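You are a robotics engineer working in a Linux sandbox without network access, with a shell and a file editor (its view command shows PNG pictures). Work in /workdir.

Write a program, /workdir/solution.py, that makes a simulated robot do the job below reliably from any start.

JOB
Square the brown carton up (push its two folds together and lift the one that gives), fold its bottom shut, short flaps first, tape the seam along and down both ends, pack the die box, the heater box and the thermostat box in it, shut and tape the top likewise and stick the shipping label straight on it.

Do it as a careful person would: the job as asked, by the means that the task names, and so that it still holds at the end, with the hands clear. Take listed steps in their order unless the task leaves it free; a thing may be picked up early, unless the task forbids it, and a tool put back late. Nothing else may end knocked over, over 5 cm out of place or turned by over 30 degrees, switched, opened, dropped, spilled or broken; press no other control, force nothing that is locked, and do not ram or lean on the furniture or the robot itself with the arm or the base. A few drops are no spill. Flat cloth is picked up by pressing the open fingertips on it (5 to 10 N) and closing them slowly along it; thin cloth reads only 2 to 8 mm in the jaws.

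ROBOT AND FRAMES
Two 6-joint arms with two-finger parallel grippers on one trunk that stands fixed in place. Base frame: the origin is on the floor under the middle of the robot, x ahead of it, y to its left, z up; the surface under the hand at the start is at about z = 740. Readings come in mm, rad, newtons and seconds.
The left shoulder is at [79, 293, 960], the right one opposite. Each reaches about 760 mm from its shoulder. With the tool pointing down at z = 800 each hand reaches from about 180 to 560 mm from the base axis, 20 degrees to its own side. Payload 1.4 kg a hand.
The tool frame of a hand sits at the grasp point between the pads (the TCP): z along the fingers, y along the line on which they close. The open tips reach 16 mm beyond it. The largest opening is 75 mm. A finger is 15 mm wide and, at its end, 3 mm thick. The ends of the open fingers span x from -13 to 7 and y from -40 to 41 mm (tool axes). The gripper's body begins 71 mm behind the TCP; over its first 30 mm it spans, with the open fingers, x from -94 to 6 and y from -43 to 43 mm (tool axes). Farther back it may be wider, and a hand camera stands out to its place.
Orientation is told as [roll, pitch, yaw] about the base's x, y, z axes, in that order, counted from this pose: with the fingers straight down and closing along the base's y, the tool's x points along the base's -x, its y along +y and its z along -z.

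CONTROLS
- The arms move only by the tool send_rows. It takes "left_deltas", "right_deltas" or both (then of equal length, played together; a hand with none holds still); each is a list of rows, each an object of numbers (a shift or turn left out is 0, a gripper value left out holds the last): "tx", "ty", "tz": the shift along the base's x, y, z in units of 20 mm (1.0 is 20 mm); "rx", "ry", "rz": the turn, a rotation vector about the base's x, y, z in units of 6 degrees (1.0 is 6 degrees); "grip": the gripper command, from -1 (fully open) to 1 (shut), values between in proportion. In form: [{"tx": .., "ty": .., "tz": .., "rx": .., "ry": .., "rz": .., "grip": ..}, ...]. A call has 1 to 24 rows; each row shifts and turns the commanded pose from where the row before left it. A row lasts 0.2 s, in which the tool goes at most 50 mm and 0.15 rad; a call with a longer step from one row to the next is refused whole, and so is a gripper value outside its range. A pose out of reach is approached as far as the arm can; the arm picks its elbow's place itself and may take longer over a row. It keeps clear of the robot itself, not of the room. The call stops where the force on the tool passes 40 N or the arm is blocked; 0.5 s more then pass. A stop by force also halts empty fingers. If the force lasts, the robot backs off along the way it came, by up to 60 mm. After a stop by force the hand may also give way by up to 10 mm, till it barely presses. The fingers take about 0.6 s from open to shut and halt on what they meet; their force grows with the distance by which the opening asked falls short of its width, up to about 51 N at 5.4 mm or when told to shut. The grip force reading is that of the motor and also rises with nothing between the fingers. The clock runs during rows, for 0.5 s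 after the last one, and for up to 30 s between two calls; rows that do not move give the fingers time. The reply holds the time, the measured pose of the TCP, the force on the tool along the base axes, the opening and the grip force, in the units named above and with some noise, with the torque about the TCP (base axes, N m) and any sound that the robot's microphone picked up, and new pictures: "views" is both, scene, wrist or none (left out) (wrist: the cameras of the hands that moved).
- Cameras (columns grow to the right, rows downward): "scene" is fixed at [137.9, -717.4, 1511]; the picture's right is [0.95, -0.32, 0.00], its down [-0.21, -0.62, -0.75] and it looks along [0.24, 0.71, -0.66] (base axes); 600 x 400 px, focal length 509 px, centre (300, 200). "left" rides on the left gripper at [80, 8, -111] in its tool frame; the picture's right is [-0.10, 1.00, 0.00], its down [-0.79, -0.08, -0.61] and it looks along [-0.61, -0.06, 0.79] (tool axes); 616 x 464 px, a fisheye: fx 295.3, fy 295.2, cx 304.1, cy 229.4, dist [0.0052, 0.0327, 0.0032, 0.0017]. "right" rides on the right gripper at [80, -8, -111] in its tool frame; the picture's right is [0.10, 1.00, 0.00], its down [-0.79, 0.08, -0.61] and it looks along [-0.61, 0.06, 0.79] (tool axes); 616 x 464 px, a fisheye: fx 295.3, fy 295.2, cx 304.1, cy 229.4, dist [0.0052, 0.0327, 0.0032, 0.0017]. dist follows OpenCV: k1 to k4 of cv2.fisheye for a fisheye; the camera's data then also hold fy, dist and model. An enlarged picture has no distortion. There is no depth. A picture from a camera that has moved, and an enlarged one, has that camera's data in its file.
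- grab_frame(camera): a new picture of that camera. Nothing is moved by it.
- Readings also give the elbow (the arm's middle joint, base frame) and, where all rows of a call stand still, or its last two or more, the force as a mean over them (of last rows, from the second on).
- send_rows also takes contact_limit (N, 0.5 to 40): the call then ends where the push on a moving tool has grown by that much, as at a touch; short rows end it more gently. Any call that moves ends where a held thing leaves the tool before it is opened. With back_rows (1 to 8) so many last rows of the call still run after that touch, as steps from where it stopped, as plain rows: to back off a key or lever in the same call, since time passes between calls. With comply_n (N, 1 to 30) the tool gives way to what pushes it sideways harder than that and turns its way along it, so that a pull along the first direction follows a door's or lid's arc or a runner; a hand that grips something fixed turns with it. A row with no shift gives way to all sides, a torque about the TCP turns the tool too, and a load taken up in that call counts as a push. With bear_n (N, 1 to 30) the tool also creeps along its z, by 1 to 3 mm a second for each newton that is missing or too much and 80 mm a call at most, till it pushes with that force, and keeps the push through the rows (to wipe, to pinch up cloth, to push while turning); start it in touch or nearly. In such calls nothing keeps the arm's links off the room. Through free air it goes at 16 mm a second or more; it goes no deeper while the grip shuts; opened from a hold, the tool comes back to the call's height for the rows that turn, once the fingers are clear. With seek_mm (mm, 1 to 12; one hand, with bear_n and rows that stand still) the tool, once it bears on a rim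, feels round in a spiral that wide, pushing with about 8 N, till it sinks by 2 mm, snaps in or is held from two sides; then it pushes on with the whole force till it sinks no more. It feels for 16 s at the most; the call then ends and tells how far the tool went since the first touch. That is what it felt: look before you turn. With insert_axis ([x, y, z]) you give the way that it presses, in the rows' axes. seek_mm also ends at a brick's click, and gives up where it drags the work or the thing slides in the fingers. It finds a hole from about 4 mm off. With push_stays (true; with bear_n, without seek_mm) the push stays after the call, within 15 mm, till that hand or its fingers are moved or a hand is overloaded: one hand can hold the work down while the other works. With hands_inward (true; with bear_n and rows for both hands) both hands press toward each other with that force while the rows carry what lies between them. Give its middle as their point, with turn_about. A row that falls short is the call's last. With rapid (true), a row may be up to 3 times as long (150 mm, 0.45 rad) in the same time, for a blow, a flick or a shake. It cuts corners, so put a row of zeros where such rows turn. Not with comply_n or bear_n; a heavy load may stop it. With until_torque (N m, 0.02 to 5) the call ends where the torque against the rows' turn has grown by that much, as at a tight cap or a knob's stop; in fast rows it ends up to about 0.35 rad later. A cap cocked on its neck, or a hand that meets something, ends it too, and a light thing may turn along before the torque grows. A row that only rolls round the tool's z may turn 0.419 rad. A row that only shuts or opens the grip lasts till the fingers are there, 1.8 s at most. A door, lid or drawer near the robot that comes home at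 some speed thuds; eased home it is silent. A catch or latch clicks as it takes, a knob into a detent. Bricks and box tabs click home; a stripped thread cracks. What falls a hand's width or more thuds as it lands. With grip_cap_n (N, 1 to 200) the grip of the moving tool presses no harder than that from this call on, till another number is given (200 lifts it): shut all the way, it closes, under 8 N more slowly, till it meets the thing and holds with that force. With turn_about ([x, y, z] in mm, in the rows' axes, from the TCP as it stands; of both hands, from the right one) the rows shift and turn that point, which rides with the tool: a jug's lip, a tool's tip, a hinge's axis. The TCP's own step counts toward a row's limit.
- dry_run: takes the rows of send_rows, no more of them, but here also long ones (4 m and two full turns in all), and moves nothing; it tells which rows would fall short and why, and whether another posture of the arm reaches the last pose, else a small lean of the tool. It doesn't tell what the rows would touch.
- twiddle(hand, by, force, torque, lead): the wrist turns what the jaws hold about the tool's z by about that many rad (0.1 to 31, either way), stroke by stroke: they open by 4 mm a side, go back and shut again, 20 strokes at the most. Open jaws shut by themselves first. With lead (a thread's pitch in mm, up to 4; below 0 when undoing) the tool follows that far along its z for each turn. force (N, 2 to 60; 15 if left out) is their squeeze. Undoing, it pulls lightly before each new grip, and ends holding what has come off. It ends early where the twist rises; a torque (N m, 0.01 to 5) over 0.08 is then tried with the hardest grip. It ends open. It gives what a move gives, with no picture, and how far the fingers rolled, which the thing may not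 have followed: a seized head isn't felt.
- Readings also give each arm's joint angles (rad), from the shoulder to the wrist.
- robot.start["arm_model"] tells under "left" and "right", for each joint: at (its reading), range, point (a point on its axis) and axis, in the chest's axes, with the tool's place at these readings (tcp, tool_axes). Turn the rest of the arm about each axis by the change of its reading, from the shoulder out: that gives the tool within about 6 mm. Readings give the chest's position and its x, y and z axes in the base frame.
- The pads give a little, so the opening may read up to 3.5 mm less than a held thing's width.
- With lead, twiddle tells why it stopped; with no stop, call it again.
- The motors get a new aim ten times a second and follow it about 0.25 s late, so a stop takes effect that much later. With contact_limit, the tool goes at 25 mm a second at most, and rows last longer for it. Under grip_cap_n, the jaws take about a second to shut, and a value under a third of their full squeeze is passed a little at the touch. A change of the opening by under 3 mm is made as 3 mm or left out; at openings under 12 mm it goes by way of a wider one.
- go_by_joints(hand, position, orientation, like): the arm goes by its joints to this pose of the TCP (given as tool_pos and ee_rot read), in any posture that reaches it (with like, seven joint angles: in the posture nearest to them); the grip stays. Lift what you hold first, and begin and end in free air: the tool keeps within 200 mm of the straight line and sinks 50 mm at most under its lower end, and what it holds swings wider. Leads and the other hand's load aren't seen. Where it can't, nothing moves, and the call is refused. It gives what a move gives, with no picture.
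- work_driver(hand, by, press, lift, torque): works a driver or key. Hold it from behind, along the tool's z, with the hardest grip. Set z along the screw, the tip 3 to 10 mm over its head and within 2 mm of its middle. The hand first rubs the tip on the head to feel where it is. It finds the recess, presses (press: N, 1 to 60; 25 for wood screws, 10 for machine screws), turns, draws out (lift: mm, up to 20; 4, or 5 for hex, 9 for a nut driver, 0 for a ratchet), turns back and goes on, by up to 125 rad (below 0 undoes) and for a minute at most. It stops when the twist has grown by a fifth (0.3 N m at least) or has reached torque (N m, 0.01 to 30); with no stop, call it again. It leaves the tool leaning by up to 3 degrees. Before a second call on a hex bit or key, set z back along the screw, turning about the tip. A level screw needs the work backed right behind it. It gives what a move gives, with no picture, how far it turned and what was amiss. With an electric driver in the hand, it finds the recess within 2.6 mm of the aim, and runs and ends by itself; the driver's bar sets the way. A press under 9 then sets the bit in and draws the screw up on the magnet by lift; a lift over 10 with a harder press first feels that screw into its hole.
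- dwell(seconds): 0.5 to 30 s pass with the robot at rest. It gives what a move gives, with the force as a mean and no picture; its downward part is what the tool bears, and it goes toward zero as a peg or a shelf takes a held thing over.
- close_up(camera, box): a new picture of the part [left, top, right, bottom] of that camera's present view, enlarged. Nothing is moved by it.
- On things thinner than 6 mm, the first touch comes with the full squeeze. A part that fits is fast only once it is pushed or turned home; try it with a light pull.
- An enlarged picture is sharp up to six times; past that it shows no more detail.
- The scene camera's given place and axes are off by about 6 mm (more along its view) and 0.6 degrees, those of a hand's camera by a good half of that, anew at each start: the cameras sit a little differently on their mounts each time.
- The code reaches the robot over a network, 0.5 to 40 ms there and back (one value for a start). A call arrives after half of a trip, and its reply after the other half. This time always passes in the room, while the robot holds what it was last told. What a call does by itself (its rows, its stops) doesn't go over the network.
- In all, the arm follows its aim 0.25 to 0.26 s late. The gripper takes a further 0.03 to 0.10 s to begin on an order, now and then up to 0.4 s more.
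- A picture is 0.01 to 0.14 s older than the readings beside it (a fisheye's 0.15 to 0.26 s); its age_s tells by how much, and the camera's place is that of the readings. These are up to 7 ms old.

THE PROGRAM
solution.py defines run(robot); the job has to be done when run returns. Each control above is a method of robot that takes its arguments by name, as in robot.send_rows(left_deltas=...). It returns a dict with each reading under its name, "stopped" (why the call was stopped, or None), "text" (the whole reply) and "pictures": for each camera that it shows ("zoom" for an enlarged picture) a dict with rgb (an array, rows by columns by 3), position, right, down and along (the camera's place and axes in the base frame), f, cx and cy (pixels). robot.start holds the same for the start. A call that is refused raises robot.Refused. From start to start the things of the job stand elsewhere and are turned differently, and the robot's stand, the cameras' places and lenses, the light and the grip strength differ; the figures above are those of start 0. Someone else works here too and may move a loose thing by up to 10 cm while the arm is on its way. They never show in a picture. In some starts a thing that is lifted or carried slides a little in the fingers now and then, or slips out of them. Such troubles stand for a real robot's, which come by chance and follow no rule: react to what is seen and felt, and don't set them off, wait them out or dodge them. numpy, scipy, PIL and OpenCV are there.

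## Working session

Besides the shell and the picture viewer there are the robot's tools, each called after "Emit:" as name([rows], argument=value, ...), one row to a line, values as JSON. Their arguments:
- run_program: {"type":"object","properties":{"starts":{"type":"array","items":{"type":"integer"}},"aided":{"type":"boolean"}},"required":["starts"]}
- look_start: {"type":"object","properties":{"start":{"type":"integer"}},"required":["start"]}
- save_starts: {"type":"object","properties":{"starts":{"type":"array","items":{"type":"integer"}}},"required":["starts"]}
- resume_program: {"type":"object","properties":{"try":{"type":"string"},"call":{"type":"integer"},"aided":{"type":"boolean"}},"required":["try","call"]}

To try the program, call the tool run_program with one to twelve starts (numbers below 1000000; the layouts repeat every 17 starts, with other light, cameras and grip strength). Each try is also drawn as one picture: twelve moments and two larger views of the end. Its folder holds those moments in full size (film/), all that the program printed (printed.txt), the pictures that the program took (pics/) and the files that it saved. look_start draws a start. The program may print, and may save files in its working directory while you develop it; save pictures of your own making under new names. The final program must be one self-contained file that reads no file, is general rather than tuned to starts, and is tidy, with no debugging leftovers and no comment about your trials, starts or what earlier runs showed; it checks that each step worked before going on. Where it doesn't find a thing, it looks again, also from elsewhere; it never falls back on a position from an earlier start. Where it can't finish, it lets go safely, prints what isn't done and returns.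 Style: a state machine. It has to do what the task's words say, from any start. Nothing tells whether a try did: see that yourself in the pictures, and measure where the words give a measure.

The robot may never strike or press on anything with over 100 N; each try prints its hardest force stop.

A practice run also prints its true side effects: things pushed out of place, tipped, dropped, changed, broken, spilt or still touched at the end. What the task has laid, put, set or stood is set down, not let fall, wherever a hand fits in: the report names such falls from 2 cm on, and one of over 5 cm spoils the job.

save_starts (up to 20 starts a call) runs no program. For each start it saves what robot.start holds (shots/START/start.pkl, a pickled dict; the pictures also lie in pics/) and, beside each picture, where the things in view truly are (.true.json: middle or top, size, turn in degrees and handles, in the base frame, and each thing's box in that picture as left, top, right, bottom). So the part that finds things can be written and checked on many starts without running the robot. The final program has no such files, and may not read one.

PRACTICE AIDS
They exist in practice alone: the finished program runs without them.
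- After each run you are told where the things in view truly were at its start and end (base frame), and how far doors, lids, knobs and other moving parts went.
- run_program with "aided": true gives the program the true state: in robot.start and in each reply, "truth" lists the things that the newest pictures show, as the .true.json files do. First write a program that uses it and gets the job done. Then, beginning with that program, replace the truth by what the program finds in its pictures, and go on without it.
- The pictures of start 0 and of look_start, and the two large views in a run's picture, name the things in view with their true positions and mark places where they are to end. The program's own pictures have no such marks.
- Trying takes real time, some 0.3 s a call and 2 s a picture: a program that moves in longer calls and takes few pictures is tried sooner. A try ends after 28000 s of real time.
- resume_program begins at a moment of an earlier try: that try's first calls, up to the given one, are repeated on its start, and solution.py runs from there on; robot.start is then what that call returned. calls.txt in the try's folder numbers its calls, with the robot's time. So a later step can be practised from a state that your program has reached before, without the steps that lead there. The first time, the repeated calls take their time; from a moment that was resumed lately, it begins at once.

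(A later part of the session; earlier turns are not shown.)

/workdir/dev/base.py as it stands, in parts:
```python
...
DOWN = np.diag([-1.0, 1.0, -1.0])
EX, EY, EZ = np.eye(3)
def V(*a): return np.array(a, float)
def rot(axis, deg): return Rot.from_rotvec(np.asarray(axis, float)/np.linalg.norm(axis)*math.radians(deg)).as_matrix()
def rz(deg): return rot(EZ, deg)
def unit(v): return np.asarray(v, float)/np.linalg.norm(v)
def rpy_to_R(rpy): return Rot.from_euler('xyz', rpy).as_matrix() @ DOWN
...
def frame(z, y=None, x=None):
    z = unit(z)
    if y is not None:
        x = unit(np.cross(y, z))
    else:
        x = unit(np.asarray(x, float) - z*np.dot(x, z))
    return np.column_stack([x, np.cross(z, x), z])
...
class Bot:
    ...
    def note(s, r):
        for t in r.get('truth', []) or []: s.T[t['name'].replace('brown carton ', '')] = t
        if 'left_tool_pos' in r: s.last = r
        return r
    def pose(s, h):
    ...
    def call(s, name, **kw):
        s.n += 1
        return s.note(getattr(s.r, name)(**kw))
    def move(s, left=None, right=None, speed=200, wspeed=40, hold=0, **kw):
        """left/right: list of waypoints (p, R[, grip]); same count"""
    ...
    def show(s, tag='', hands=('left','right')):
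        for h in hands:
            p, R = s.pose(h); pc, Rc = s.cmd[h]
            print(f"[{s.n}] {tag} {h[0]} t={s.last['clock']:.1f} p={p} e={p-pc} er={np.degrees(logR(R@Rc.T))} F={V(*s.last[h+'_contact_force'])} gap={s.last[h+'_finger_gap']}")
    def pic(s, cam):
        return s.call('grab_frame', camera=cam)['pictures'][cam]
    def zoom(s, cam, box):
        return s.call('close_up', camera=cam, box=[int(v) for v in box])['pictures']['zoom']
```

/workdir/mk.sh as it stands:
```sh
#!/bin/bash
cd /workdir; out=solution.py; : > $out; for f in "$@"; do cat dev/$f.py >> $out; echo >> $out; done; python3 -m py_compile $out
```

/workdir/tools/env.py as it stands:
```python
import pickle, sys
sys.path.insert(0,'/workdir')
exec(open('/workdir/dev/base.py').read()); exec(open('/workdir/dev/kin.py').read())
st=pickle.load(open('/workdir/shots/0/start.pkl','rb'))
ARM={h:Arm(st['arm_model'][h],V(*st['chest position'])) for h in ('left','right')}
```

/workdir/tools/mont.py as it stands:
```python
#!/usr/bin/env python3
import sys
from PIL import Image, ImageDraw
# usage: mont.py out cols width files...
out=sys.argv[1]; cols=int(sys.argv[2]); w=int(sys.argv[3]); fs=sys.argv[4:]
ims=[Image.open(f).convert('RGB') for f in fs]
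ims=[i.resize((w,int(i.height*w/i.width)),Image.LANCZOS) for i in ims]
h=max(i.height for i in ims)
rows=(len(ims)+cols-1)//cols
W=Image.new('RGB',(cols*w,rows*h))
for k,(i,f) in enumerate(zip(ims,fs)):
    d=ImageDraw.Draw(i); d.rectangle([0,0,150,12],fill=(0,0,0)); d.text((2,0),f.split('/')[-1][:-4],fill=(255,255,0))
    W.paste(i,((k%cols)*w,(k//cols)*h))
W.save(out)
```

Emit:
run_program(starts=[10], aided=true)

```text
start 10: the program crashed; ended at 0 s after 2 calls; force stops 0; side effects: none; picture: runs/004_start10/film.png
truly, at the start (base frame, mm): brown carton middle [368.0, -74.0, 742.0], turned -63.0 degrees; die box middle [282.0, 146.0, 760.0], turned -143.0 degrees; brown carton inside top [328.0, -94.0, 813.0], turned -63.0 degrees; heater box middle [409.0, 325.0, 758.0], turned 6.0 degrees; thermostat box middle [402.0, 158.0, 759.0], turned -73.0 degrees; shipping label middle [513.0, 164.0, 815.0], turned -62.0 degrees; brown carton left bottom flap middle [281.0, -85.0, 748.0], turned to 0.0 degrees (shut 90.0, open 0.0); brown carton front bottom flap middle [291.0, -114.0, 742.0], turned to 0.0 degrees (shut 90.0, open 0.0); brown carton left wall middle [354.0, -47.0, 748.0], turned to 2.0 degrees (shut 90.0, open 0.0); brown carton back bottom flap middle [356.0, -238.0, 751.0], turned to 0.0 degrees (shut 90.0, open 0.0); brown carton back wall middle [432.0, -198.0, 751.0], turned to 178.0 degrees (shut 90.0, open 0.0); brown carton left top flap middle [427.0, -9.0, 748.0], turned to 0.0 degrees (shut 90.0, open 0.0); brown carton front top flap middle [444.0, -34.0, 742.0], turned to 0.0 degrees (shut 90.0, open 0.0); brown carton back top flap middle [509.0, -158.0, 751.0], turned to 0.0 degrees (shut 90.0, open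 0.0); label feeder middle [536.0, 176.0, 777.0], turned -62.0 degrees; red tape gun middle [476.0, -448.0, 769.0], turned 2.0 degrees
truly, at the end (base frame, mm): brown carton middle [368.0, -74.0, 742.0], turned -63.0 degrees; die box middle [282.0, 146.0, 760.0], turned -143.0 degrees; brown carton inside top [328.0, -94.0, 813.0], turned -63.0 degrees; heater box middle [409.0, 325.0, 758.0], turned 6.0 degrees; thermostat box middle [402.0, 158.0, 759.0], turned -73.0 degrees; shipping label middle [513.0, 164.0, 815.0], turned -62.0 degrees; brown carton left bottom flap middle [281.0, -85.0, 748.0], turned to 0.0 degrees (shut 90.0, open 0.0); brown carton front bottom flap middle [291.0, -114.0, 742.0], turned to 0.0 degrees (shut 90.0, open 0.0); brown carton left wall middle [354.0, -47.0, 748.0], turned to 2.0 degrees (shut 90.0, open 0.0); brown carton back bottom flap middle [356.0, -238.0, 751.0], turned to 0.0 degrees (shut 90.0, open 0.0); brown carton back wall middle [432.0, -198.0, 751.0], turned to 178.0 degrees (shut 90.0, open 0.0); brown carton left top flap middle [427.0, -9.0, 748.0], turned to 0.0 degrees (shut 90.0, open 0.0); brown carton front top flap middle [444.0, -34.0, 742.0], turned to 0.0 degrees (shut 90.0, open 0.0); brown carton back top flap middle [509.0, -158.0, 751.0], turned to 0.0 degrees (shut 90.0, open 0.0); label feeder middle [536.0, 176.0, 777.0], turned -62.0 degrees; red tape gun middle [476.0, -448.0, 769.0], turned 2.0 degrees
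truly, parts that move: brown carton left bottom flap turns from 90 (shut) to 0 (open) degrees: 0 at the start, 0 to 0 on the way, 0 at the end; brown carton front bottom flap turns from 90 (shut) to 0 (open) degrees: 0 at the start, 0 to 0 on the way, 0 at the end; brown carton left wall turns from 90 (shut) to 0 (open) degrees: 2 at the start, 2 to 2 on the way, 2 at the end; brown carton back bottom flap turns from 90 (shut) to 0 (open) degrees: 0 at the start, 0 to 0 on the way, 0 at the end; brown carton back wall turns from 90 (shut) to 0 (open) degrees: 178 at the start, 178 to 178 on the way, 178 at the end; brown carton left top flap turns from 90 (shut) to 0 (open) degrees: 0 at the start, 0 to 0 on the way, 0 at the end; brown carton front top flap turns from 90 (shut) to 0 (open) degrees: 0 at the start, 0 to 0 on the way, 0 at the end; brown carton back top flap turns from 90 (shut) to 0 (open) degrees: 0 at the start, 0 to 0 on the way, 0 at the end
Traceback (most recent call last):
  File "solution.py", line 90, in run
    b.zoom('scene',[q[0]-120,q[1]-80,q[0]+120,q[1]+80])
    ~~~~~~^^^^^^^^^^^^^^^^^^^^^^^^^^^^^^^^^^^^^^^^^^^^^
  File "solution.py", line 76, in zoom
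    return s.call('close_up', camera=cam, box=[int(v) for v in box])['pictures']['zoom']
           ~~~~~~^^^^^^^^^^^^^^^^^^^^^^^^^^^^^^^^^^^^^^^^^^^^^^^^^^^
  File "solution.py", line 40, in call
    return s.note(getattr(s.r, name)(**kw))
                  ~~~~~~~~~~~~~~~~~~^^^^^^
Refused: 422 is not a number from 0 to 400
```

```bash
cd /workdir; python3 - <<'EOF'
import re
s=open('dev/base.py').read()
s=s.replace("""        return s.call('close_up', camera=cam, box=[int(v) for v in box])['pictures']['zoom']""","""        w, h = (600, 400) if cam == 'scene' else (616, 464)
        box = np.clip(box, 0, [w, h, w, h])
        return s.call('close_up', camera=cam, box=[int(v) for v in box])['pictures']['zoom']""")
open('dev/base.py','w').write(s)
EOF
./mk.sh base e2
```

```text
(no output)
```

Emit:
run_program(starts=[13], aided=true)

```text
start 13: the program crashed; ended at 0 s after 0 calls; force stops 0; side effects: none; picture: runs/005_start13/film.png
truly, at the start (base frame, mm): brown carton middle [409.0, -108.0, 742.0], turned -75.0 degrees; die box middle [382.0, 92.0, 760.0], turned -169.0 degrees; brown carton inside top [366.0, -120.0, 813.0], turned -75.0 degrees; heater box middle [477.0, 218.0, 758.0], turned 117.0 degrees; thermostat box middle [521.0, 88.0, 759.0], turned -83.0 degrees; shipping label middle [693.0, 125.0, 815.0], turned -100.0 degrees; brown carton left bottom flap middle [322.0, -100.0, 748.0], turned to 0.0 degrees (shut 90.0, open 0.0); brown carton front bottom flap middle [326.0, -130.0, 742.0], turned to 0.0 degrees (shut 90.0, open 0.0); brown carton left wall middle [402.0, -79.0, 748.0], turned to 2.0 degrees (shut 90.0, open 0.0); brown carton back bottom flap middle [362.0, -265.0, 751.0], turned to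 0.0 degrees (shut 90.0, open 0.0); brown carton back wall middle [445.0, -243.0, 751.0], turned to 178.0 degrees (shut 90.0, open 0.0); brown carton left top flap middle [481.0, -58.0, 748.0], turned to 0.0 degrees (shut 90.0, open 0.0); brown carton front top flap middle [493.0, -86.0, 742.0], turned to 0.0 degrees (shut 90.0, open 0.0); brown carton back top flap middle [529.0, -221.0, 751.0], turned to 0.0 degrees (shut 90.0, open 0.0)
truly, at the end (base frame, mm): brown carton middle [409.0, -108.0, 742.0], turned -75.0 degrees; die box middle [382.0, 92.0, 760.0], turned -169.0 degrees; brown carton inside top [366.0, -120.0, 813.0], turned -75.0 degrees; heater box middle [477.0, 218.0, 758.0], turned 117.0 degrees; thermostat box middle [521.0, 88.0, 759.0], turned -83.0 degrees; shipping label middle [693.0, 125.0, 815.0], turned -100.0 degrees; brown carton left bottom flap middle [322.0, -100.0, 748.0], turned to 0.0 degrees (shut 90.0, open 0.0); brown carton front bottom flap middle [326.0, -130.0, 742.0], turned to 0.0 degrees (shut 90.0, open 0.0); brown carton left wall middle [402.0, -79.0, 748.0], turned to 2.0 degrees (shut 90.0, open 0.0); brown carton back bottom flap middle [362.0, -265.0, 751.0], turned to 0.0 degrees (shut 90.0, open 0.0); brown carton back wall middle [445.0, -243.0, 751.0], turned to 178.0 degrees (shut 90.0, open 0.0); brown carton left top flap middle [481.0, -58.0, 748.0], turned to 0.0 degrees (shut 90.0, open 0.0); brown carton front top flap middle [493.0, -86.0, 742.0], turned to 0.0 degrees (shut 90.0, open 0.0); brown carton back top flap middle [529.0, -221.0, 751.0], turned to 0.0 degrees (shut 90.0, open 0.0)
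truly, parts that move: brown carton left bottom flap turns from 90 (shut) to 0 (open) degrees: 0 at the start, 0 to 0 on the way, 0 at the end; brown carton front bottom flap turns from 90 (shut) to 0 (open) degrees: 0 at the start, 0 to 0 on the way, 0 at the end; brown carton left wall turns from 90 (shut) to 0 (open) degrees: 2 at the start, 2 to 2 on the way, 2 at the end; brown carton back bottom flap turns from 90 (shut) to 0 (open) degrees: 0 at the start, 0 to 0 on the way, 0 at the end; brown carton back wall turns from 90 (shut) to 0 (open) degrees: 178 at the start, 178 to 178 on the way, 178 at the end; brown carton left top flap turns from 90 (shut) to 0 (open) degrees: 0 at the start, 0 to 0 on the way, 0 at the end; brown carton front top flap turns from 90 (shut) to 0 (open) degrees: 0 at the start, 0 to 0 on the way, 0 at the end; brown carton back top flap turns from 90 (shut) to 0 (open) degrees: 0 at the start, 0 to 0 on the way, 0 at the end
Traceback (most recent call last):
  File "solution.py", line 86, in run
    g = b.T['red tape gun']; c = V(*g['centre']); yaw = g['yaw']
        ~~~^^^^^^^^^^^^^^^^
KeyError: 'red tape gun'
```

```bash
cd /workdir; ls runs/004_start10/pics; python3 tools/mont.py pics/m.png 1 1000 runs/004_start10/pics/001_zoom.png
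```

```text
000_left.json
000_left.png
000_right.json
000_right.png
000_scene.json
000_scene.png
001_zoom.json
001_zoom.png
```

View /workdir/pics/m.png

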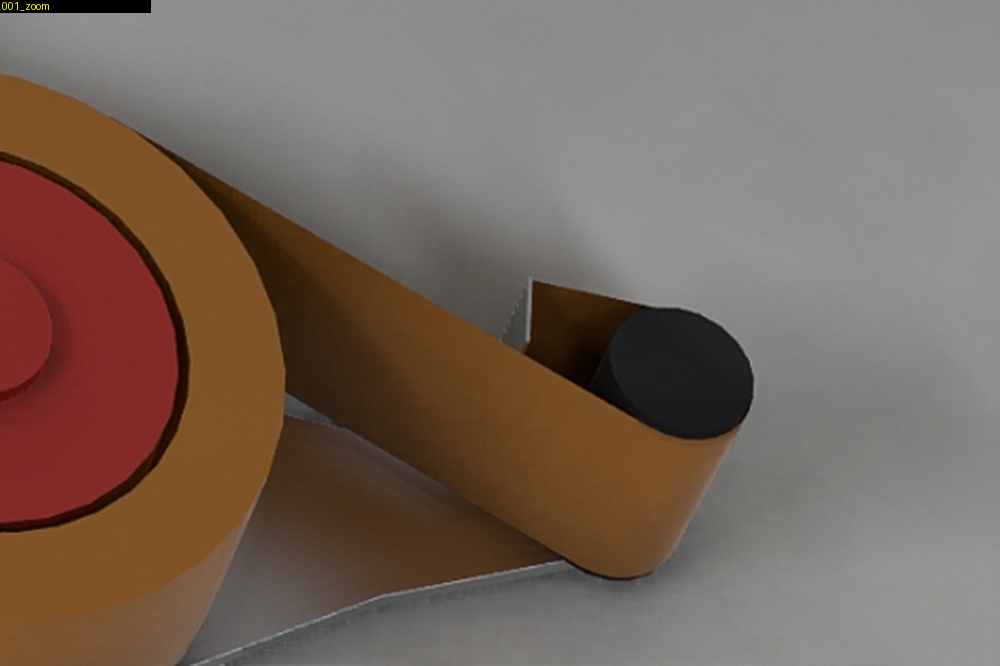

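```bash
cd /workdir; cat > dev/cam.py <<'EOF'
def project(pic, P):
    """Pixels of base-frame points."""
    d = np.asarray(P, float) - pic['position']
    x, y, z = d @ pic['right'], d @ pic['down'], d @ pic['along']
    if pic.get('model') == 'fisheye':
        r = np.hypot(x, y) + 1e-9
        t = np.arctan2(r, z); k = pic['dist']
        s = t*(1 + k[0]*t**2 + k[1]*t**4 + k[2]*t**6 + k[3]*t**8)/r
        return np.stack([pic['cx'] + pic['f']*x*s, pic['cy'] + pic['fy']*y*s], -1)
    z = np.maximum(z, 1e-3)
    return np.stack([pic['cx'] + pic['f']*x/z, pic['cy'] + pic['f']*y/z], -1)

def rays(pic, uv):
    uv = np.asarray(uv, float)
    x = (uv[..., 0]-pic['cx'])/pic['f']; y = (uv[..., 1]-pic['cy'])/pic.get('fy', pic['f'])
    z = np.ones_like(x)
    if pic.get('model') == 'fisheye':
        r = np.hypot(x, y) + 1e-9; t = r.copy(); k = pic['dist']
        for _ in range(8):
            t = t - (t*(1 + k[0]*t**2 + k[1]*t**4 + k[2]*t**6 + k[3]*t**8) - r)/(1 + 3*k[0]*t**2 + 5*k[1]*t**4 + 7*k[2]*t**6 + 9*k[3]*t**8)
        x, y, z = x*np.sin(t)/r, y*np.sin(t)/r, np.cos(t)
    d = x[..., None]*pic['right'] + y[..., None]*pic['down'] + z[..., None]*pic['along']
    return d/np.linalg.norm(d, axis=-1, keepdims=True)

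def on_plane(pic, uv, z):
    d = rays(pic, uv)
    return pic['position'] + d*((z - pic['position'][2])/d[..., 2])[..., None]

def rectify(pic, origin, ax, ay, nx, ny, step, img=None):
    """Picture of the plane origin + i*step*ax + j*step*ay."""
    i, j = np.meshgrid(np.arange(nx), np.arange(ny))
    P = origin + step*(i[..., None]*ax + j[..., None]*ay)
    uv = (project(pic, P) - 0.5).astype(np.float32)
    return cv2.remap(pic['rgb'] if img is None else img, uv[..., 0], uv[..., 1], cv2.INTER_LINEAR)
EOF
cat >> tools/env.py <<'EOF'
exec(open('/workdir/dev/cam.py').read())
import json
from PIL import Image, ImageDraw
def load(f):
    f=f.replace('.png','').replace('.json','')
    d=json.load(open(f+'.json'))
    for k in ('position','right','down','along','dist'):
        if k in d: d[k]=np.array(d[k],float)
    d['rgb']=np.array(Image.open(f+'.png').convert('RGB'))
    return d
def truth(s):
    th={}
    for c in ['scene','left','right']:
        for t in json.load(open(f'/workdir/shots/{s}/pics/000_{c}.true.json'))['things']:
            th[t['name'].replace('brown carton ','')]=t
    return th
def grid(im,x0,y0,step,sy=1,every=20):
    im=Image.fromarray(im); d=ImageDraw.Draw(im,'RGBA')
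    for x in range(int(np.ceil(x0/every))*every,int(x0+im.width*step),every):
        d.line([((x-x0)/step,0),((x-x0)/step,im.height)],fill=(0,255,255,70)); d.text(((x-x0)/step+1,0),str(x),fill=(255,255,0))
    for k in range(-50,50):
        y=k*every; r=(y-y0)*sy/step
        if 0<=r<im.height: d.line([(0,r),(im.width,r)],fill=(0,255,255,70)); d.text((0,r),str(y),fill=(255,255,0))
    return np.array(im)
EOF
python3 - <<'EOF'
exec(open('/workdir/tools/env.py').read())
ims=[]
for f,c,yaw,z in (('runs/003_start2/pics/006_right',V(392,-423,0),6,794),('runs/004_start10/pics/000_scene',V(476,-448,0),2,794),('runs/004_start10/pics/001_zoom',V(476,-448,0),2,794)):
    p=load(f); u=rz(yaw)@EX; v=rz(yaw)@EY
    im=rectify(p,c+V(0,0,z)-170*u+80*v,u,-v,1400,640,0.25)
    ims.append(grid(im,-170,80,0.25,-1))
Image.fromarray(np.vstack(ims)).save('pics/m.png')
EOF
```

```text
(no output)
```

View /workdir/pics/m.png

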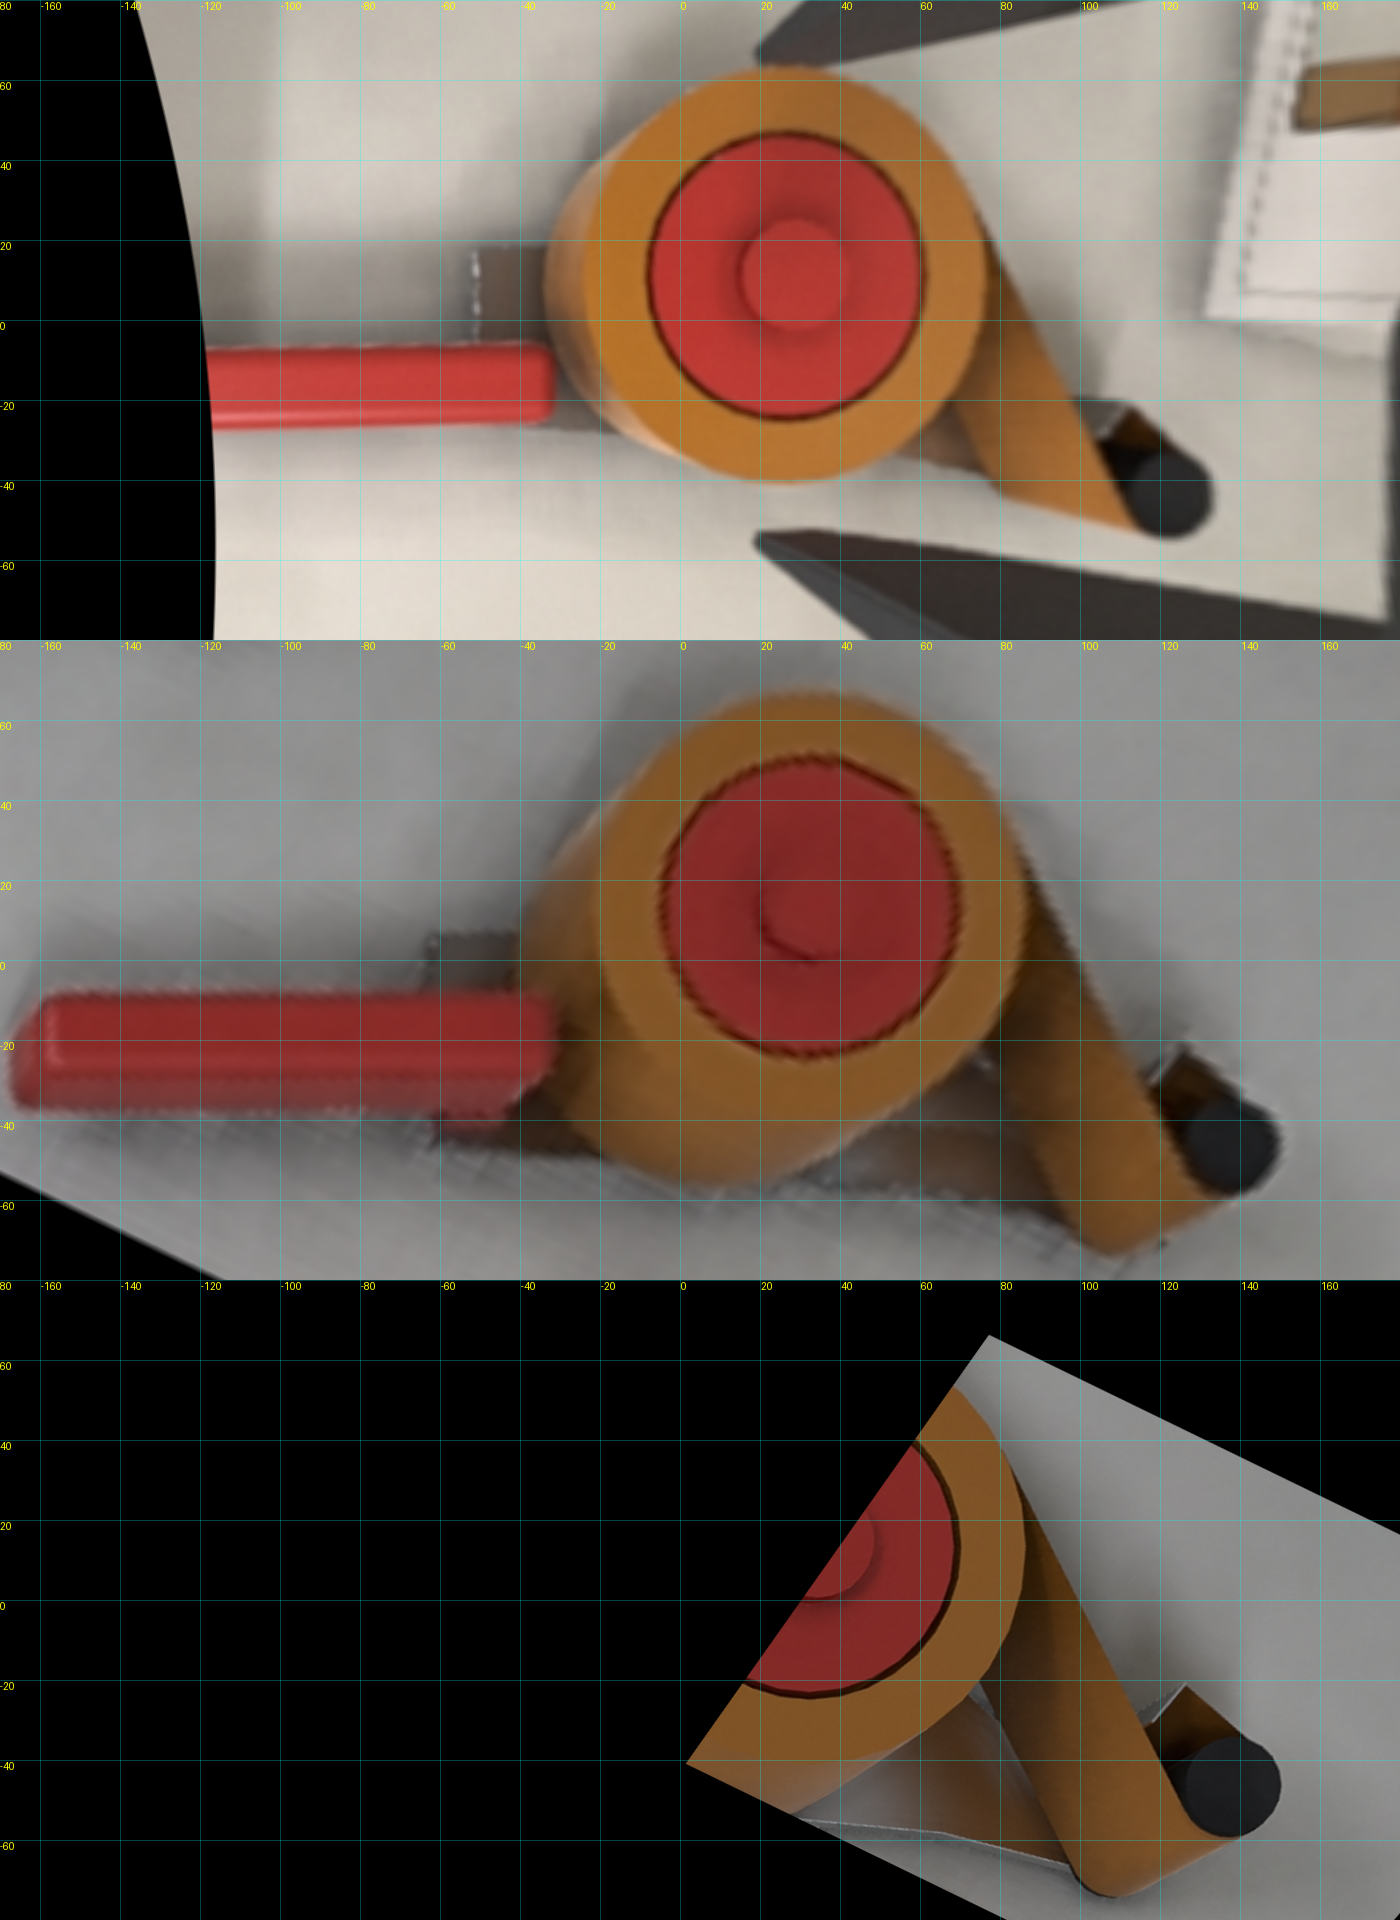

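```bash
cd /workdir; cat > dev/e3.py <<'EOF'
def run(robot):
    b = Bot(robot)
    pic = robot.start['pictures']['scene']
    P = V(400,-200,1050)
    d = unit(P - pic['position'])
    A = Arm(robot.start['arm_model']['right'], V(*robot.start['chest position']))
    z = unit(EX - d*d[0])
    for name,R,g in (('y',frame(z,y=d),-1),('x',frame(z,x=d),-1),('xc',frame(z,x=d),1)):
        q,ok=A.ik(P+z*90,R); print(name,ok,q)
        b.move(right=(P+z*90,R,g),hold=4); b.show(name,['right'])
        uv=project(pic,P)
        b.zoom('scene',[uv[0]-165,uv[1]-110,uv[0]+165,uv[1]+110])
        print(b.last['right_tool_pos'],b.last['right_ee_rot'])
EOF
./mk.sh base kin cam e3
```

```text
(no output)
```

Emit:
run_program(starts=[12])

```text
start 12: the program ran to its end; ended at 10 s after 6 calls; force stops 0; side effects: none; picture: runs/006_start12/film.png
truly, at the start (base frame, mm): brown carton middle [390.0, -30.0, 742.0], turned -90.0 degrees; die box middle [497.0, 123.0, 760.0], turned -1.0 degrees; brown carton inside top [345.0, -30.0, 813.0], turned -90.0 degrees; heater box middle [336.0, 335.0, 758.0], turned 151.0 degrees; thermostat box middle [305.0, 233.0, 759.0], turned 179.0 degrees; shipping label middle [510.0, 245.0, 815.0], turned -90.0 degrees; brown carton left bottom flap middle [308.0, 0.0, 748.0], turned to 0.0 degrees (shut 90.0, open 0.0); brown carton front bottom flap middle [304.0, -30.0, 742.0], turned to 0.0 degrees (shut 90.0, open 0.0); brown carton left wall middle [390.0, 0.0, 748.0], turned to 2.0 degrees (shut 90.0, open 0.0); brown carton back bottom flap middle [304.0, -170.0, 751.0], turned to 0.0 degrees (shut 90.0, open 0.0); label feeder middle [536.0, 245.0, 777.0], turned -90.0 degrees; brown carton right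 bottom flap middle [308.0, -200.0, 744.0], turned to -0.0 degrees (shut 90.0, open 0.0); brown carton back wall middle [390.0, -170.0, 751.0], turned to 178.0 degrees (shut 90.0, open 0.0); brown carton left top flap middle [472.0, 0.0, 748.0], turned to 0.0 degrees (shut 90.0, open 0.0); brown carton front top flap middle [476.0, -30.0, 742.0], turned to 0.0 degrees (shut 90.0, open 0.0); brown carton right wall middle [390.0, -200.0, 744.0], turned to 2.0 degrees (shut 90.0, open 0.0)
truly, at the end (base frame, mm): brown carton middle [390.0, -30.0, 742.0], turned -90.0 degrees; die box middle [497.0, 123.0, 760.0], turned -1.0 degrees; brown carton inside top [345.0, -30.0, 813.0], turned -90.0 degrees; heater box middle [336.0, 335.0, 758.0], turned 151.0 degrees; thermostat box middle [305.0, 233.0, 759.0], turned 179.0 degrees; shipping label middle [510.0, 245.0, 815.0], turned -90.0 degrees; label feeder middle [536.0, 245.0, 777.0], turned -90.0 degrees; brown carton left bottom flap middle [308.0, 0.0, 748.0], turned to 0.0 degrees (shut 90.0, open 0.0); brown carton left wall middle [390.0, 0.0, 748.0], turned to 2.0 degrees (shut 90.0, open 0.0); brown carton back top flap middle [476.0, -170.0, 751.0], turned to 0.0 degrees (shut 90.0, open 0.0); brown carton right top flap middle [473.0, -200.0, 744.0], turned to -0.0 degrees (shut 90.0, open 0.0); brown carton back wall middle [390.0, -170.0, 751.0], turned to 178.0 degrees (shut 90.0, open 0.0); brown carton front bottom flap middle [304.0, -30.0, 742.0], turned to 0.0 degrees (shut 90.0, open 0.0); brown carton right wall middle [390.0, -200.0, 744.0], turned to 2.0 degrees (shut 90.0, open 0.0); brown carton left top flap middle [472.0, 0.0, 748.0], turned to 0.0 degrees (shut 90.0, open 0.0); red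 tape gun middle [414.0, -416.0, 769.0], turned 10.0 degrees
truly, parts that move: brown carton left bottom flap turns from 90 (shut) to 0 (open) degrees: 0 at the start, 0 to 0 on the way, 0 at the end; brown carton front bottom flap turns from 90 (shut) to 0 (open) degrees: 0 at the start, 0 to 0 on the way, 0 at the end; brown carton left wall turns from 90 (shut) to 0 (open) degrees: 2 at the start, 2 to 2 on the way, 2 at the end; brown carton back bottom flap turns from 90 (shut) to 0 (open) degrees: 0 at the start, 0 to 0 on the way, 0 at the end; brown carton right bottom flap turns from 90 (shut) to 0 (open) degrees: -0 at the start, -0 to -0 on the way, -0 at the end; brown carton back wall turns from 90 (shut) to 0 (open) degrees: 178 at the start, 178 to 178 on the way, 178 at the end; brown carton left top flap turns from 90 (shut) to 0 (open) degrees: 0 at the start, 0 to 0 on the way, 0 at the end; brown carton front top flap turns from 90 (shut) to 0 (open) degrees: 0 at the start, 0 to 0 on the way, 0 at the end
y True [ 0.5  0.   2.5 -1.   2.1 -0.7]
[1] y r t=4.0 p=[ 488.3 -208.6 1061.8] e=[-1.  -0.   4.9] er=[ 1.1 -0.2 -0.3] F=[-0.4  0.   1.1] gap=75.1
[488.3, -208.6, 1061.8] [-1.698, -0.914, 1.569]
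x True [ 0.3 -0.1  2.6 -1.   1.9  0.9]
[3] x r t=7.7 p=[ 491.3 -208.8 1051. ] e=[ 2.  -0.2 -5.9] er=[-1.3  1.4 -1. ] F=[2.3 0.7 0.1] gap=75.1
[491.3, -208.8, 1051.0] [1.642, -0.696, -1.728]
xc True [ 0.3 -0.1  2.6 -1.   1.9  0.9]
[5] xc r t=9.8 p=[ 491.4 -207.9 1051.6] e=[ 2.1  0.7 -5.3] er=[-1.   1.3 -0.5] F=[ 1.8  0.9 -1. ] gap=0.0
[491.4, -207.9, 1051.6] [1.642, -0.69, -1.719]
```

```bash
cd /workdir; python3 - <<'EOF'
exec(open('/workdir/tools/env.py').read())
import glob
fs=sorted(glob.glob('runs/006_start12/pics/*zoom.png'))
ims=[]
for f,p,r,ax in zip(fs,([488.3, -208.6, 1061.8],[491.3, -208.8, 1051.0],[491.4, -207.9, 1051.6]),([-1.698, -0.914, 1.569],[1.642, -0.696, -1.728],[1.642, -0.69, -1.719]),(0,1,1)):
    R=rpy_to_R(r); pic=load(f)
    im=rectify(pic,V(*p)-260*R[:,2]+120*R[:,ax],R[:,2],-R[:,ax],750,600,0.4)
    im=(255*(im/255.)**0.6).astype(np.uint8)
    ims.append(grid(im,-260,120,0.4,-1))
Image.fromarray(np.vstack([np.hstack(ims[:2]),np.hstack([ims[2],ims[2]*0])])).save('pics/m.png')
EOF
```

```text
(no output)
```

View /workdir/pics/m.png

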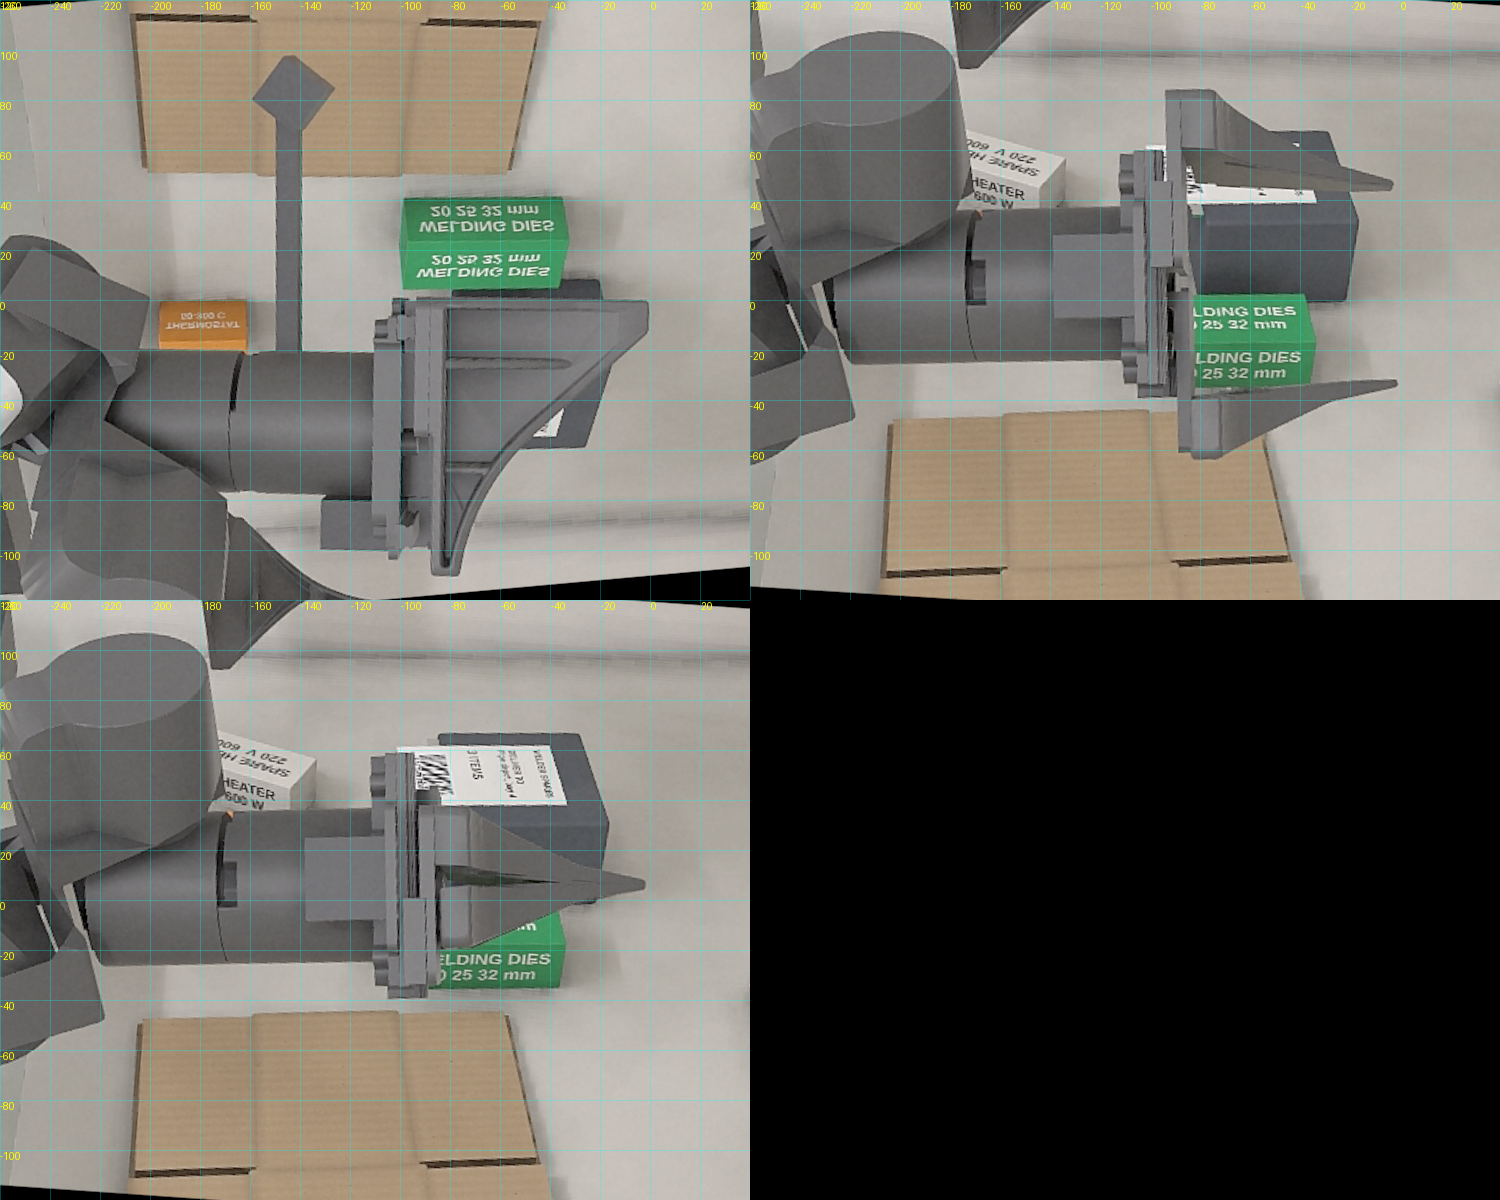

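```bash
cd /workdir
cat > dev/dbg.py <<'EOF'
def cstate(b, tag=''):
    T = b.T; o = []
    r = b.last
    names = {t['name'].replace('brown carton ', '') for t in b.newest}
    if 'brown carton' in names: t = T['brown carton']; o.append(f"C{t['centre']} yaw{t['yaw']} tilt{t['tilt']}")
    if 'inside' in names: t = T['inside']; o.append(f"in{t['top']} yaw{t['yaw']}")
    for n in sorted(names):
        t = T[n]
        if 'now' in t: o.append(''.join(w[0] if w not in ('back','bottom') else w[:2] for w in n.split())+f"={t['now']:.0f}")
    print(f'[{b.n}]', tag, ' '.join(o))
EOF
python3 - <<'EOF'
s=open('/workdir/dev/base.py').read()
s=s.replace("        if 'left_tool_pos' in r: s.last = r\n","        if r.get('truth'): s.newest = r['truth']\n        if 'left_tool_pos' in r: s.last = r\n")
open('/workdir/dev/base.py','w').write(s)
EOF
cat > dev/e4.py <<'EOF'
def run(robot):
    b = Bot(robot)
    c = b.T['brown carton']; C = V(*c['centre']); C[2]=740; u = rz(c['yaw'])@EX; v = rz(c['yaw'])@EY
    R0 = rz(c['yaw']+90)@DOWN
    def tcp(tip,R): return tip - 16*R[:,2]
    RL = rot(v,-15)@R0; RR = rot(v,30)@R0
    print(RL[:,2],RR[:,2])
    L = C - 100*u; Rr = C + 240*u
    b.move(left=(tcp(L-15*u+80*EZ,RL),RL,1), right=(tcp(Rr+20*u+80*EZ,RR),RR,1)); b.show('above')
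    b.move(left=(tcp(L-15*u-2*EZ,RL),RL), right=(tcp(Rr+20*u-2*EZ,RR),RR),speed=80); b.show('down')
    b.pic('scene'); cstate(b)
    b.move(left=(tcp(L-3*u-2*EZ,RL),RL), right=(tcp(Rr-8*u-2*EZ,RR),RR),speed=30); b.show('push')
    b.pic('scene'); cstate(b)
    b.move(left=(None,None), right=(tcp(Rr-16*u+2*EZ,RR),RR),speed=30); b.show('push')
    b.pic('scene'); cstate(b)
    H = C+100*u
    RL2 = rot(v,-35)@R0
    for a in (30,45,60,75,90):
        d = math.cos(math.radians(a))*u+math.sin(math.radians(a))*EZ; n = math.sin(math.radians(a))*u-math.cos(math.radians(a))*EZ
        RR2 = rot(v,30+a*0.2)@R0
        b.move(left=(tcp(L-3*u-2*EZ,RL2),RL2), right=(tcp(H+(100 if a<40 else 110)*d+3*n,RR2),RR2),speed=50); b.show(f'a{a}')
        b.pic('scene'); cstate(b)
    b.move(right=(b.cmd['right'][0]+60*u,None),speed=50); b.pic('scene'); cstate(b)
    b.move(right=(b.cmd['right'][0]+60*u,None),speed=50); b.pic('scene'); cstate(b)
    b.call('dwell',seconds=3); b.pic('scene'); cstate(b)
EOF
./mk.sh base kin cam dbg e4
```

```text
(no output)
```

Emit:
run_program(starts=[12], aided=true)

```text
start 12: the program ran to its end; ended at 20 s after 23 calls; force stops 0; side effects: none; picture: runs/007_start12/film.png
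truly, at the start (base frame, mm): brown carton middle [390.0, -30.0, 742.0], turned -90.0 degrees; die box middle [497.0, 123.0, 760.0], turned -1.0 degrees; brown carton inside top [345.0, -30.0, 813.0], turned -90.0 degrees; heater box middle [336.0, 335.0, 758.0], turned 151.0 degrees; thermostat box middle [305.0, 233.0, 759.0], turned 179.0 degrees; shipping label middle [510.0, 245.0, 815.0], turned -90.0 degrees; brown carton left bottom flap middle [308.0, 0.0, 748.0], turned to 0.0 degrees (shut 90.0, open 0.0); brown carton front bottom flap middle [304.0, -30.0, 742.0], turned to 0.0 degrees (shut 90.0, open 0.0); brown carton left wall middle [390.0, 0.0, 748.0], turned to 2.0 degrees (shut 90.0, open 0.0); brown carton back bottom flap middle [304.0, -170.0, 751.0], turned to 0.0 degrees (shut 90.0, open 0.0); label feeder middle [536.0, 245.0, 777.0], turned -90.0 degrees; brown carton right bottom flap middle [308.0, -200.0, 744.0], turned to -0.0 degrees (shut 90.0, open 0.0); brown carton back wall middle [390.0, -170.0, 751.0], turned to 178.0 degrees (shut 90.0, open 0.0); brown carton left top flap middle [472.0, 0.0, 748.0], turned to 0.0 degrees (shut 90.0, open 0.0); brown carton front top flap middle [476.0, -30.0, 742.0], turned to 0.0 degrees (shut 90.0, open 0.0); brown carton right wall middle [390.0, -200.0, 744.0], turned to 2.0 degrees (shut 90.0, open 0.0)
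truly, at the end (base frame, mm): brown carton middle [389.0, -24.0, 742.0], turned -91.0 degrees; die box middle [501.0, 132.0, 760.0], turned 1.0 degrees; brown carton inside top [344.0, -24.0, 814.0], turned -91.0 degrees; heater box middle [336.0, 335.0, 758.0], turned 151.0 degrees; thermostat box middle [305.0, 233.0, 759.0], turned 179.0 degrees; shipping label middle [510.0, 245.0, 815.0], turned -90.0 degrees; brown carton left wall middle [389.0, 6.0, 748.0], turned to 2.0 degrees (shut 90.0, open 0.0); brown carton left top flap middle [472.0, 4.0, 748.0], turned to -0.0 degrees (shut 90.0, open 0.0); brown carton left bottom flap middle [307.0, 7.0, 748.0], turned to 0.1 degrees (shut 90.0, open 0.0); brown carton right wall middle [386.0, -195.0, 744.0], turned to 2.0 degrees (shut 90.0, open 0.0); brown carton front top flap middle [475.0, -26.0, 742.0], turned to 0.4 degrees (shut 90.0, open 0.0); brown carton front bottom flap middle [302.0, -23.0, 742.0], turned to -0.0 degrees (shut 90.0, open 0.0); brown carton back wall middle [386.0, -164.0, 751.0], turned to 178.0 degrees (shut 90.0, open 0.0); brown carton right top flap middle [468.0, -196.0, 744.0], turned to 0.2 degrees (shut 90.0, open 0.0); brown carton right bottom flap middle [303.0, -193.0, 744.0], turned to 0.1 degrees (shut 90.0, open 0.0); brown carton back top flap middle [473.0, -166.0, 750.0], turned to 0.2 degrees (shut 90.0, open 0.0)
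truly, parts that move: brown carton left bottom flap turns from 90 (shut) to 0 (open) degrees: 0 at the start, 0 to 0.1 on the way, 0.1 at the end; brown carton front bottom flap turns from 90 (shut) to 0 (open) degrees: 0 at the start, 0 to 0 on the way, -0 at the end; brown carton left wall turns from 90 (shut) to 0 (open) degrees: 2 at the start, 2 to 2 on the way, 2 at the end; brown carton back bottom flap turns from 90 (shut) to 0 (open) degrees: 0 at the start, 0 to 0.3 on the way, 0.3 at the end; brown carton right bottom flap turns from 90 (shut) to 0 (open) degrees: -0 at the start, -0 to 0.1 on the way, 0.1 at the end; brown carton back wall turns from 90 (shut) to 0 (open) degrees: 178 at the start, 178 to 178 on the way, 178 at the end; brown carton left top flap turns from 90 (shut) to 0 (open) degrees: 0 at the start, -0.2 to 0 on the way, -0 at the end; brown carton front top flap turns from 90 (shut) to 0 (open) degrees: 0 at the start, 0 to 0.4 on the way, 0.4 at the end
8.8] e=[1.  6.1 5.3] er=[ 0.5 -0.7 -0.4] F=[-2.   1.4  1.2] gap=0.0
[6] push r t=6.3 p=[ 392.9 -270.5  758.8] e=[ 2.9 -8.5  2.9] er=[-1.8 -0.6  0.9] F=[ 1.2 -0.8  1.2] gap=0.0
[7]  C[390.0, -25.0, 742.0] yaw-90.0 tilt0 in[345.0, -25.0, 814.0] yaw-90.0 babof=0 batf=0 baw=178 fbof=0 ftf=0 lbof=0 ltf=0 lw=2 rbof=-0
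[8] a30 l t=8.2 p=[391.3  92.9 754. ] e=[ 1.3 10.7  2.9] er=[3.7 0.8 1.2] F=[0.1 3.9 6.3] gap=0.0
[8] a30 r t=8.2 p=[ 396.  -259.8  778.1] e=[  6.  -32.3 -22.2] er=[-7.1 -1.6  0.1] F=[ 0.7 -7.7 -1.7] gap=0.0
[9]  C[391.0, -16.0, 747.0] yaw-89.0 tilt3 in[347.0, -13.0, 819.0] yaw-89.0 babof=0 batf=0 baw=178 fbof=0 ftf=0 lbof=0 ltf=0 lw=2
[10] a45 l t=9.3 p=[391.1  93.3 754. ] e=[ 1.1 11.1  2.9] er=[3.5 0.7 1. ] F=[0.3 4.2 5.8] gap=0.0
[10] a45 r t=9.3 p=[ 394.  -257.3  800.3] e=[  4.  -37.3 -27.8] er=[-9.2 -1.2  0. ] F=[-0.2 -8.8 -0.3] gap=0.0
[11]  C[391.0, -16.0, 754.0] yaw-90.0 tilt7 in[346.0, -7.0, 825.0] yaw-90.0 babof=0 batf=0 baw=178 fbof=0 ftf=0 lbof=0 ltf=0 lw=2
[12] a60 l t=10.4 p=[390.9  96.3 753.5] e=[ 0.9 14.1  2.4] er=[3.4 0.7 0.8] F=[-1.   7.6  8.3] gap=0.0
[12] a60 r t=10.4 p=[ 399.2 -250.5  816.8] e=[  9.2 -52.2 -28.9] er=[-11.5  -2.6  -1. ] F=[  0.8 -13.9  -0.5] gap=0.0
[13]  C[392.0, -12.0, 759.0] yaw-89.0 tilt10 in[348.0, 0.0, 830.0] yaw-89.0 babof=0 batf=0 baw=178 fbof=0 ftf=0 lbof=0 ltf=0 lw=2 rw=2
[14] a75 l t=11.6 p=[391.5 101.8 753.6] e=[ 1.5 19.6  2.5] er=[3.7 1.  1.4] F=[-1.4 11.  11.6] gap=0.0
[14] a75 r t=11.6 p=[ 404.3 -240.8  827.8] e=[ 14.3 -68.1 -29. ] er=[-14.7  -3.7  -1.8] F=[  2.2 -20.8   2.4] gap=0.0
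[15]  C[394.0, -5.0, 762.0] yaw-88.0 tilt12 in[349.0, 8.0, 833.0] yaw-88.0 babof=0 batf=0 baw=178 fbof=0 ftf=0 lbof=0 ltf=0 lw=2 rw=2
[16] a90 l t=12.7 p=[392.1 108.9 753.5] e=[ 2.1 26.7  2.4] er=[4.5 1.6 2.2] F=[-2.7 14.4 12.5] gap=0.0
[16] a90 r t=12.7 p=[ 415.4 -231.9  825.6] e=[ 25.4 -87.  -35.1] er=[-18.8  -5.5  -3.3] F=[  3.5 -25.2   3.3] gap=0.0
[17]  C[399.0, 3.0, 762.0] yaw-86.0 tilt12 in[353.0, 14.0, 832.0] yaw-86.0 babof=0 batf=0 baw=178 fbof=0 ftf=0 lbof=0 ltf=-0 lw=2 rbof=-0 rw=2
[19]  C[394.0, 5.0, 770.0] yaw-88.0 tilt16 in[349.0, 23.0, 838.0] yaw-88.0 babof=0 batf=0 baw=178 fbof=0 ftf=0 lbof=0 ltf=-0 lw=2 rbof=-0 rw=2
[21]  C[389.0, -24.0, 742.0] yaw-91.0 tilt0 in[344.0, -24.0, 814.0] yaw-91.0 babof=0 batf=0 baw=178 fbof=-0 ftf=0 lbof=0 ltf=-0 lw=2 rbof=0 rw=2
[23]  C[389.0, -24.0, 742.0] yaw-91.0 tilt0 in[344.0, -24.0, 814.0] yaw-91.0 babof=0 batf=0 baw=178 fbof=-0 ftf=0 lbof=0 ltf=-0 lw=2 rbof=0 rw=2
```

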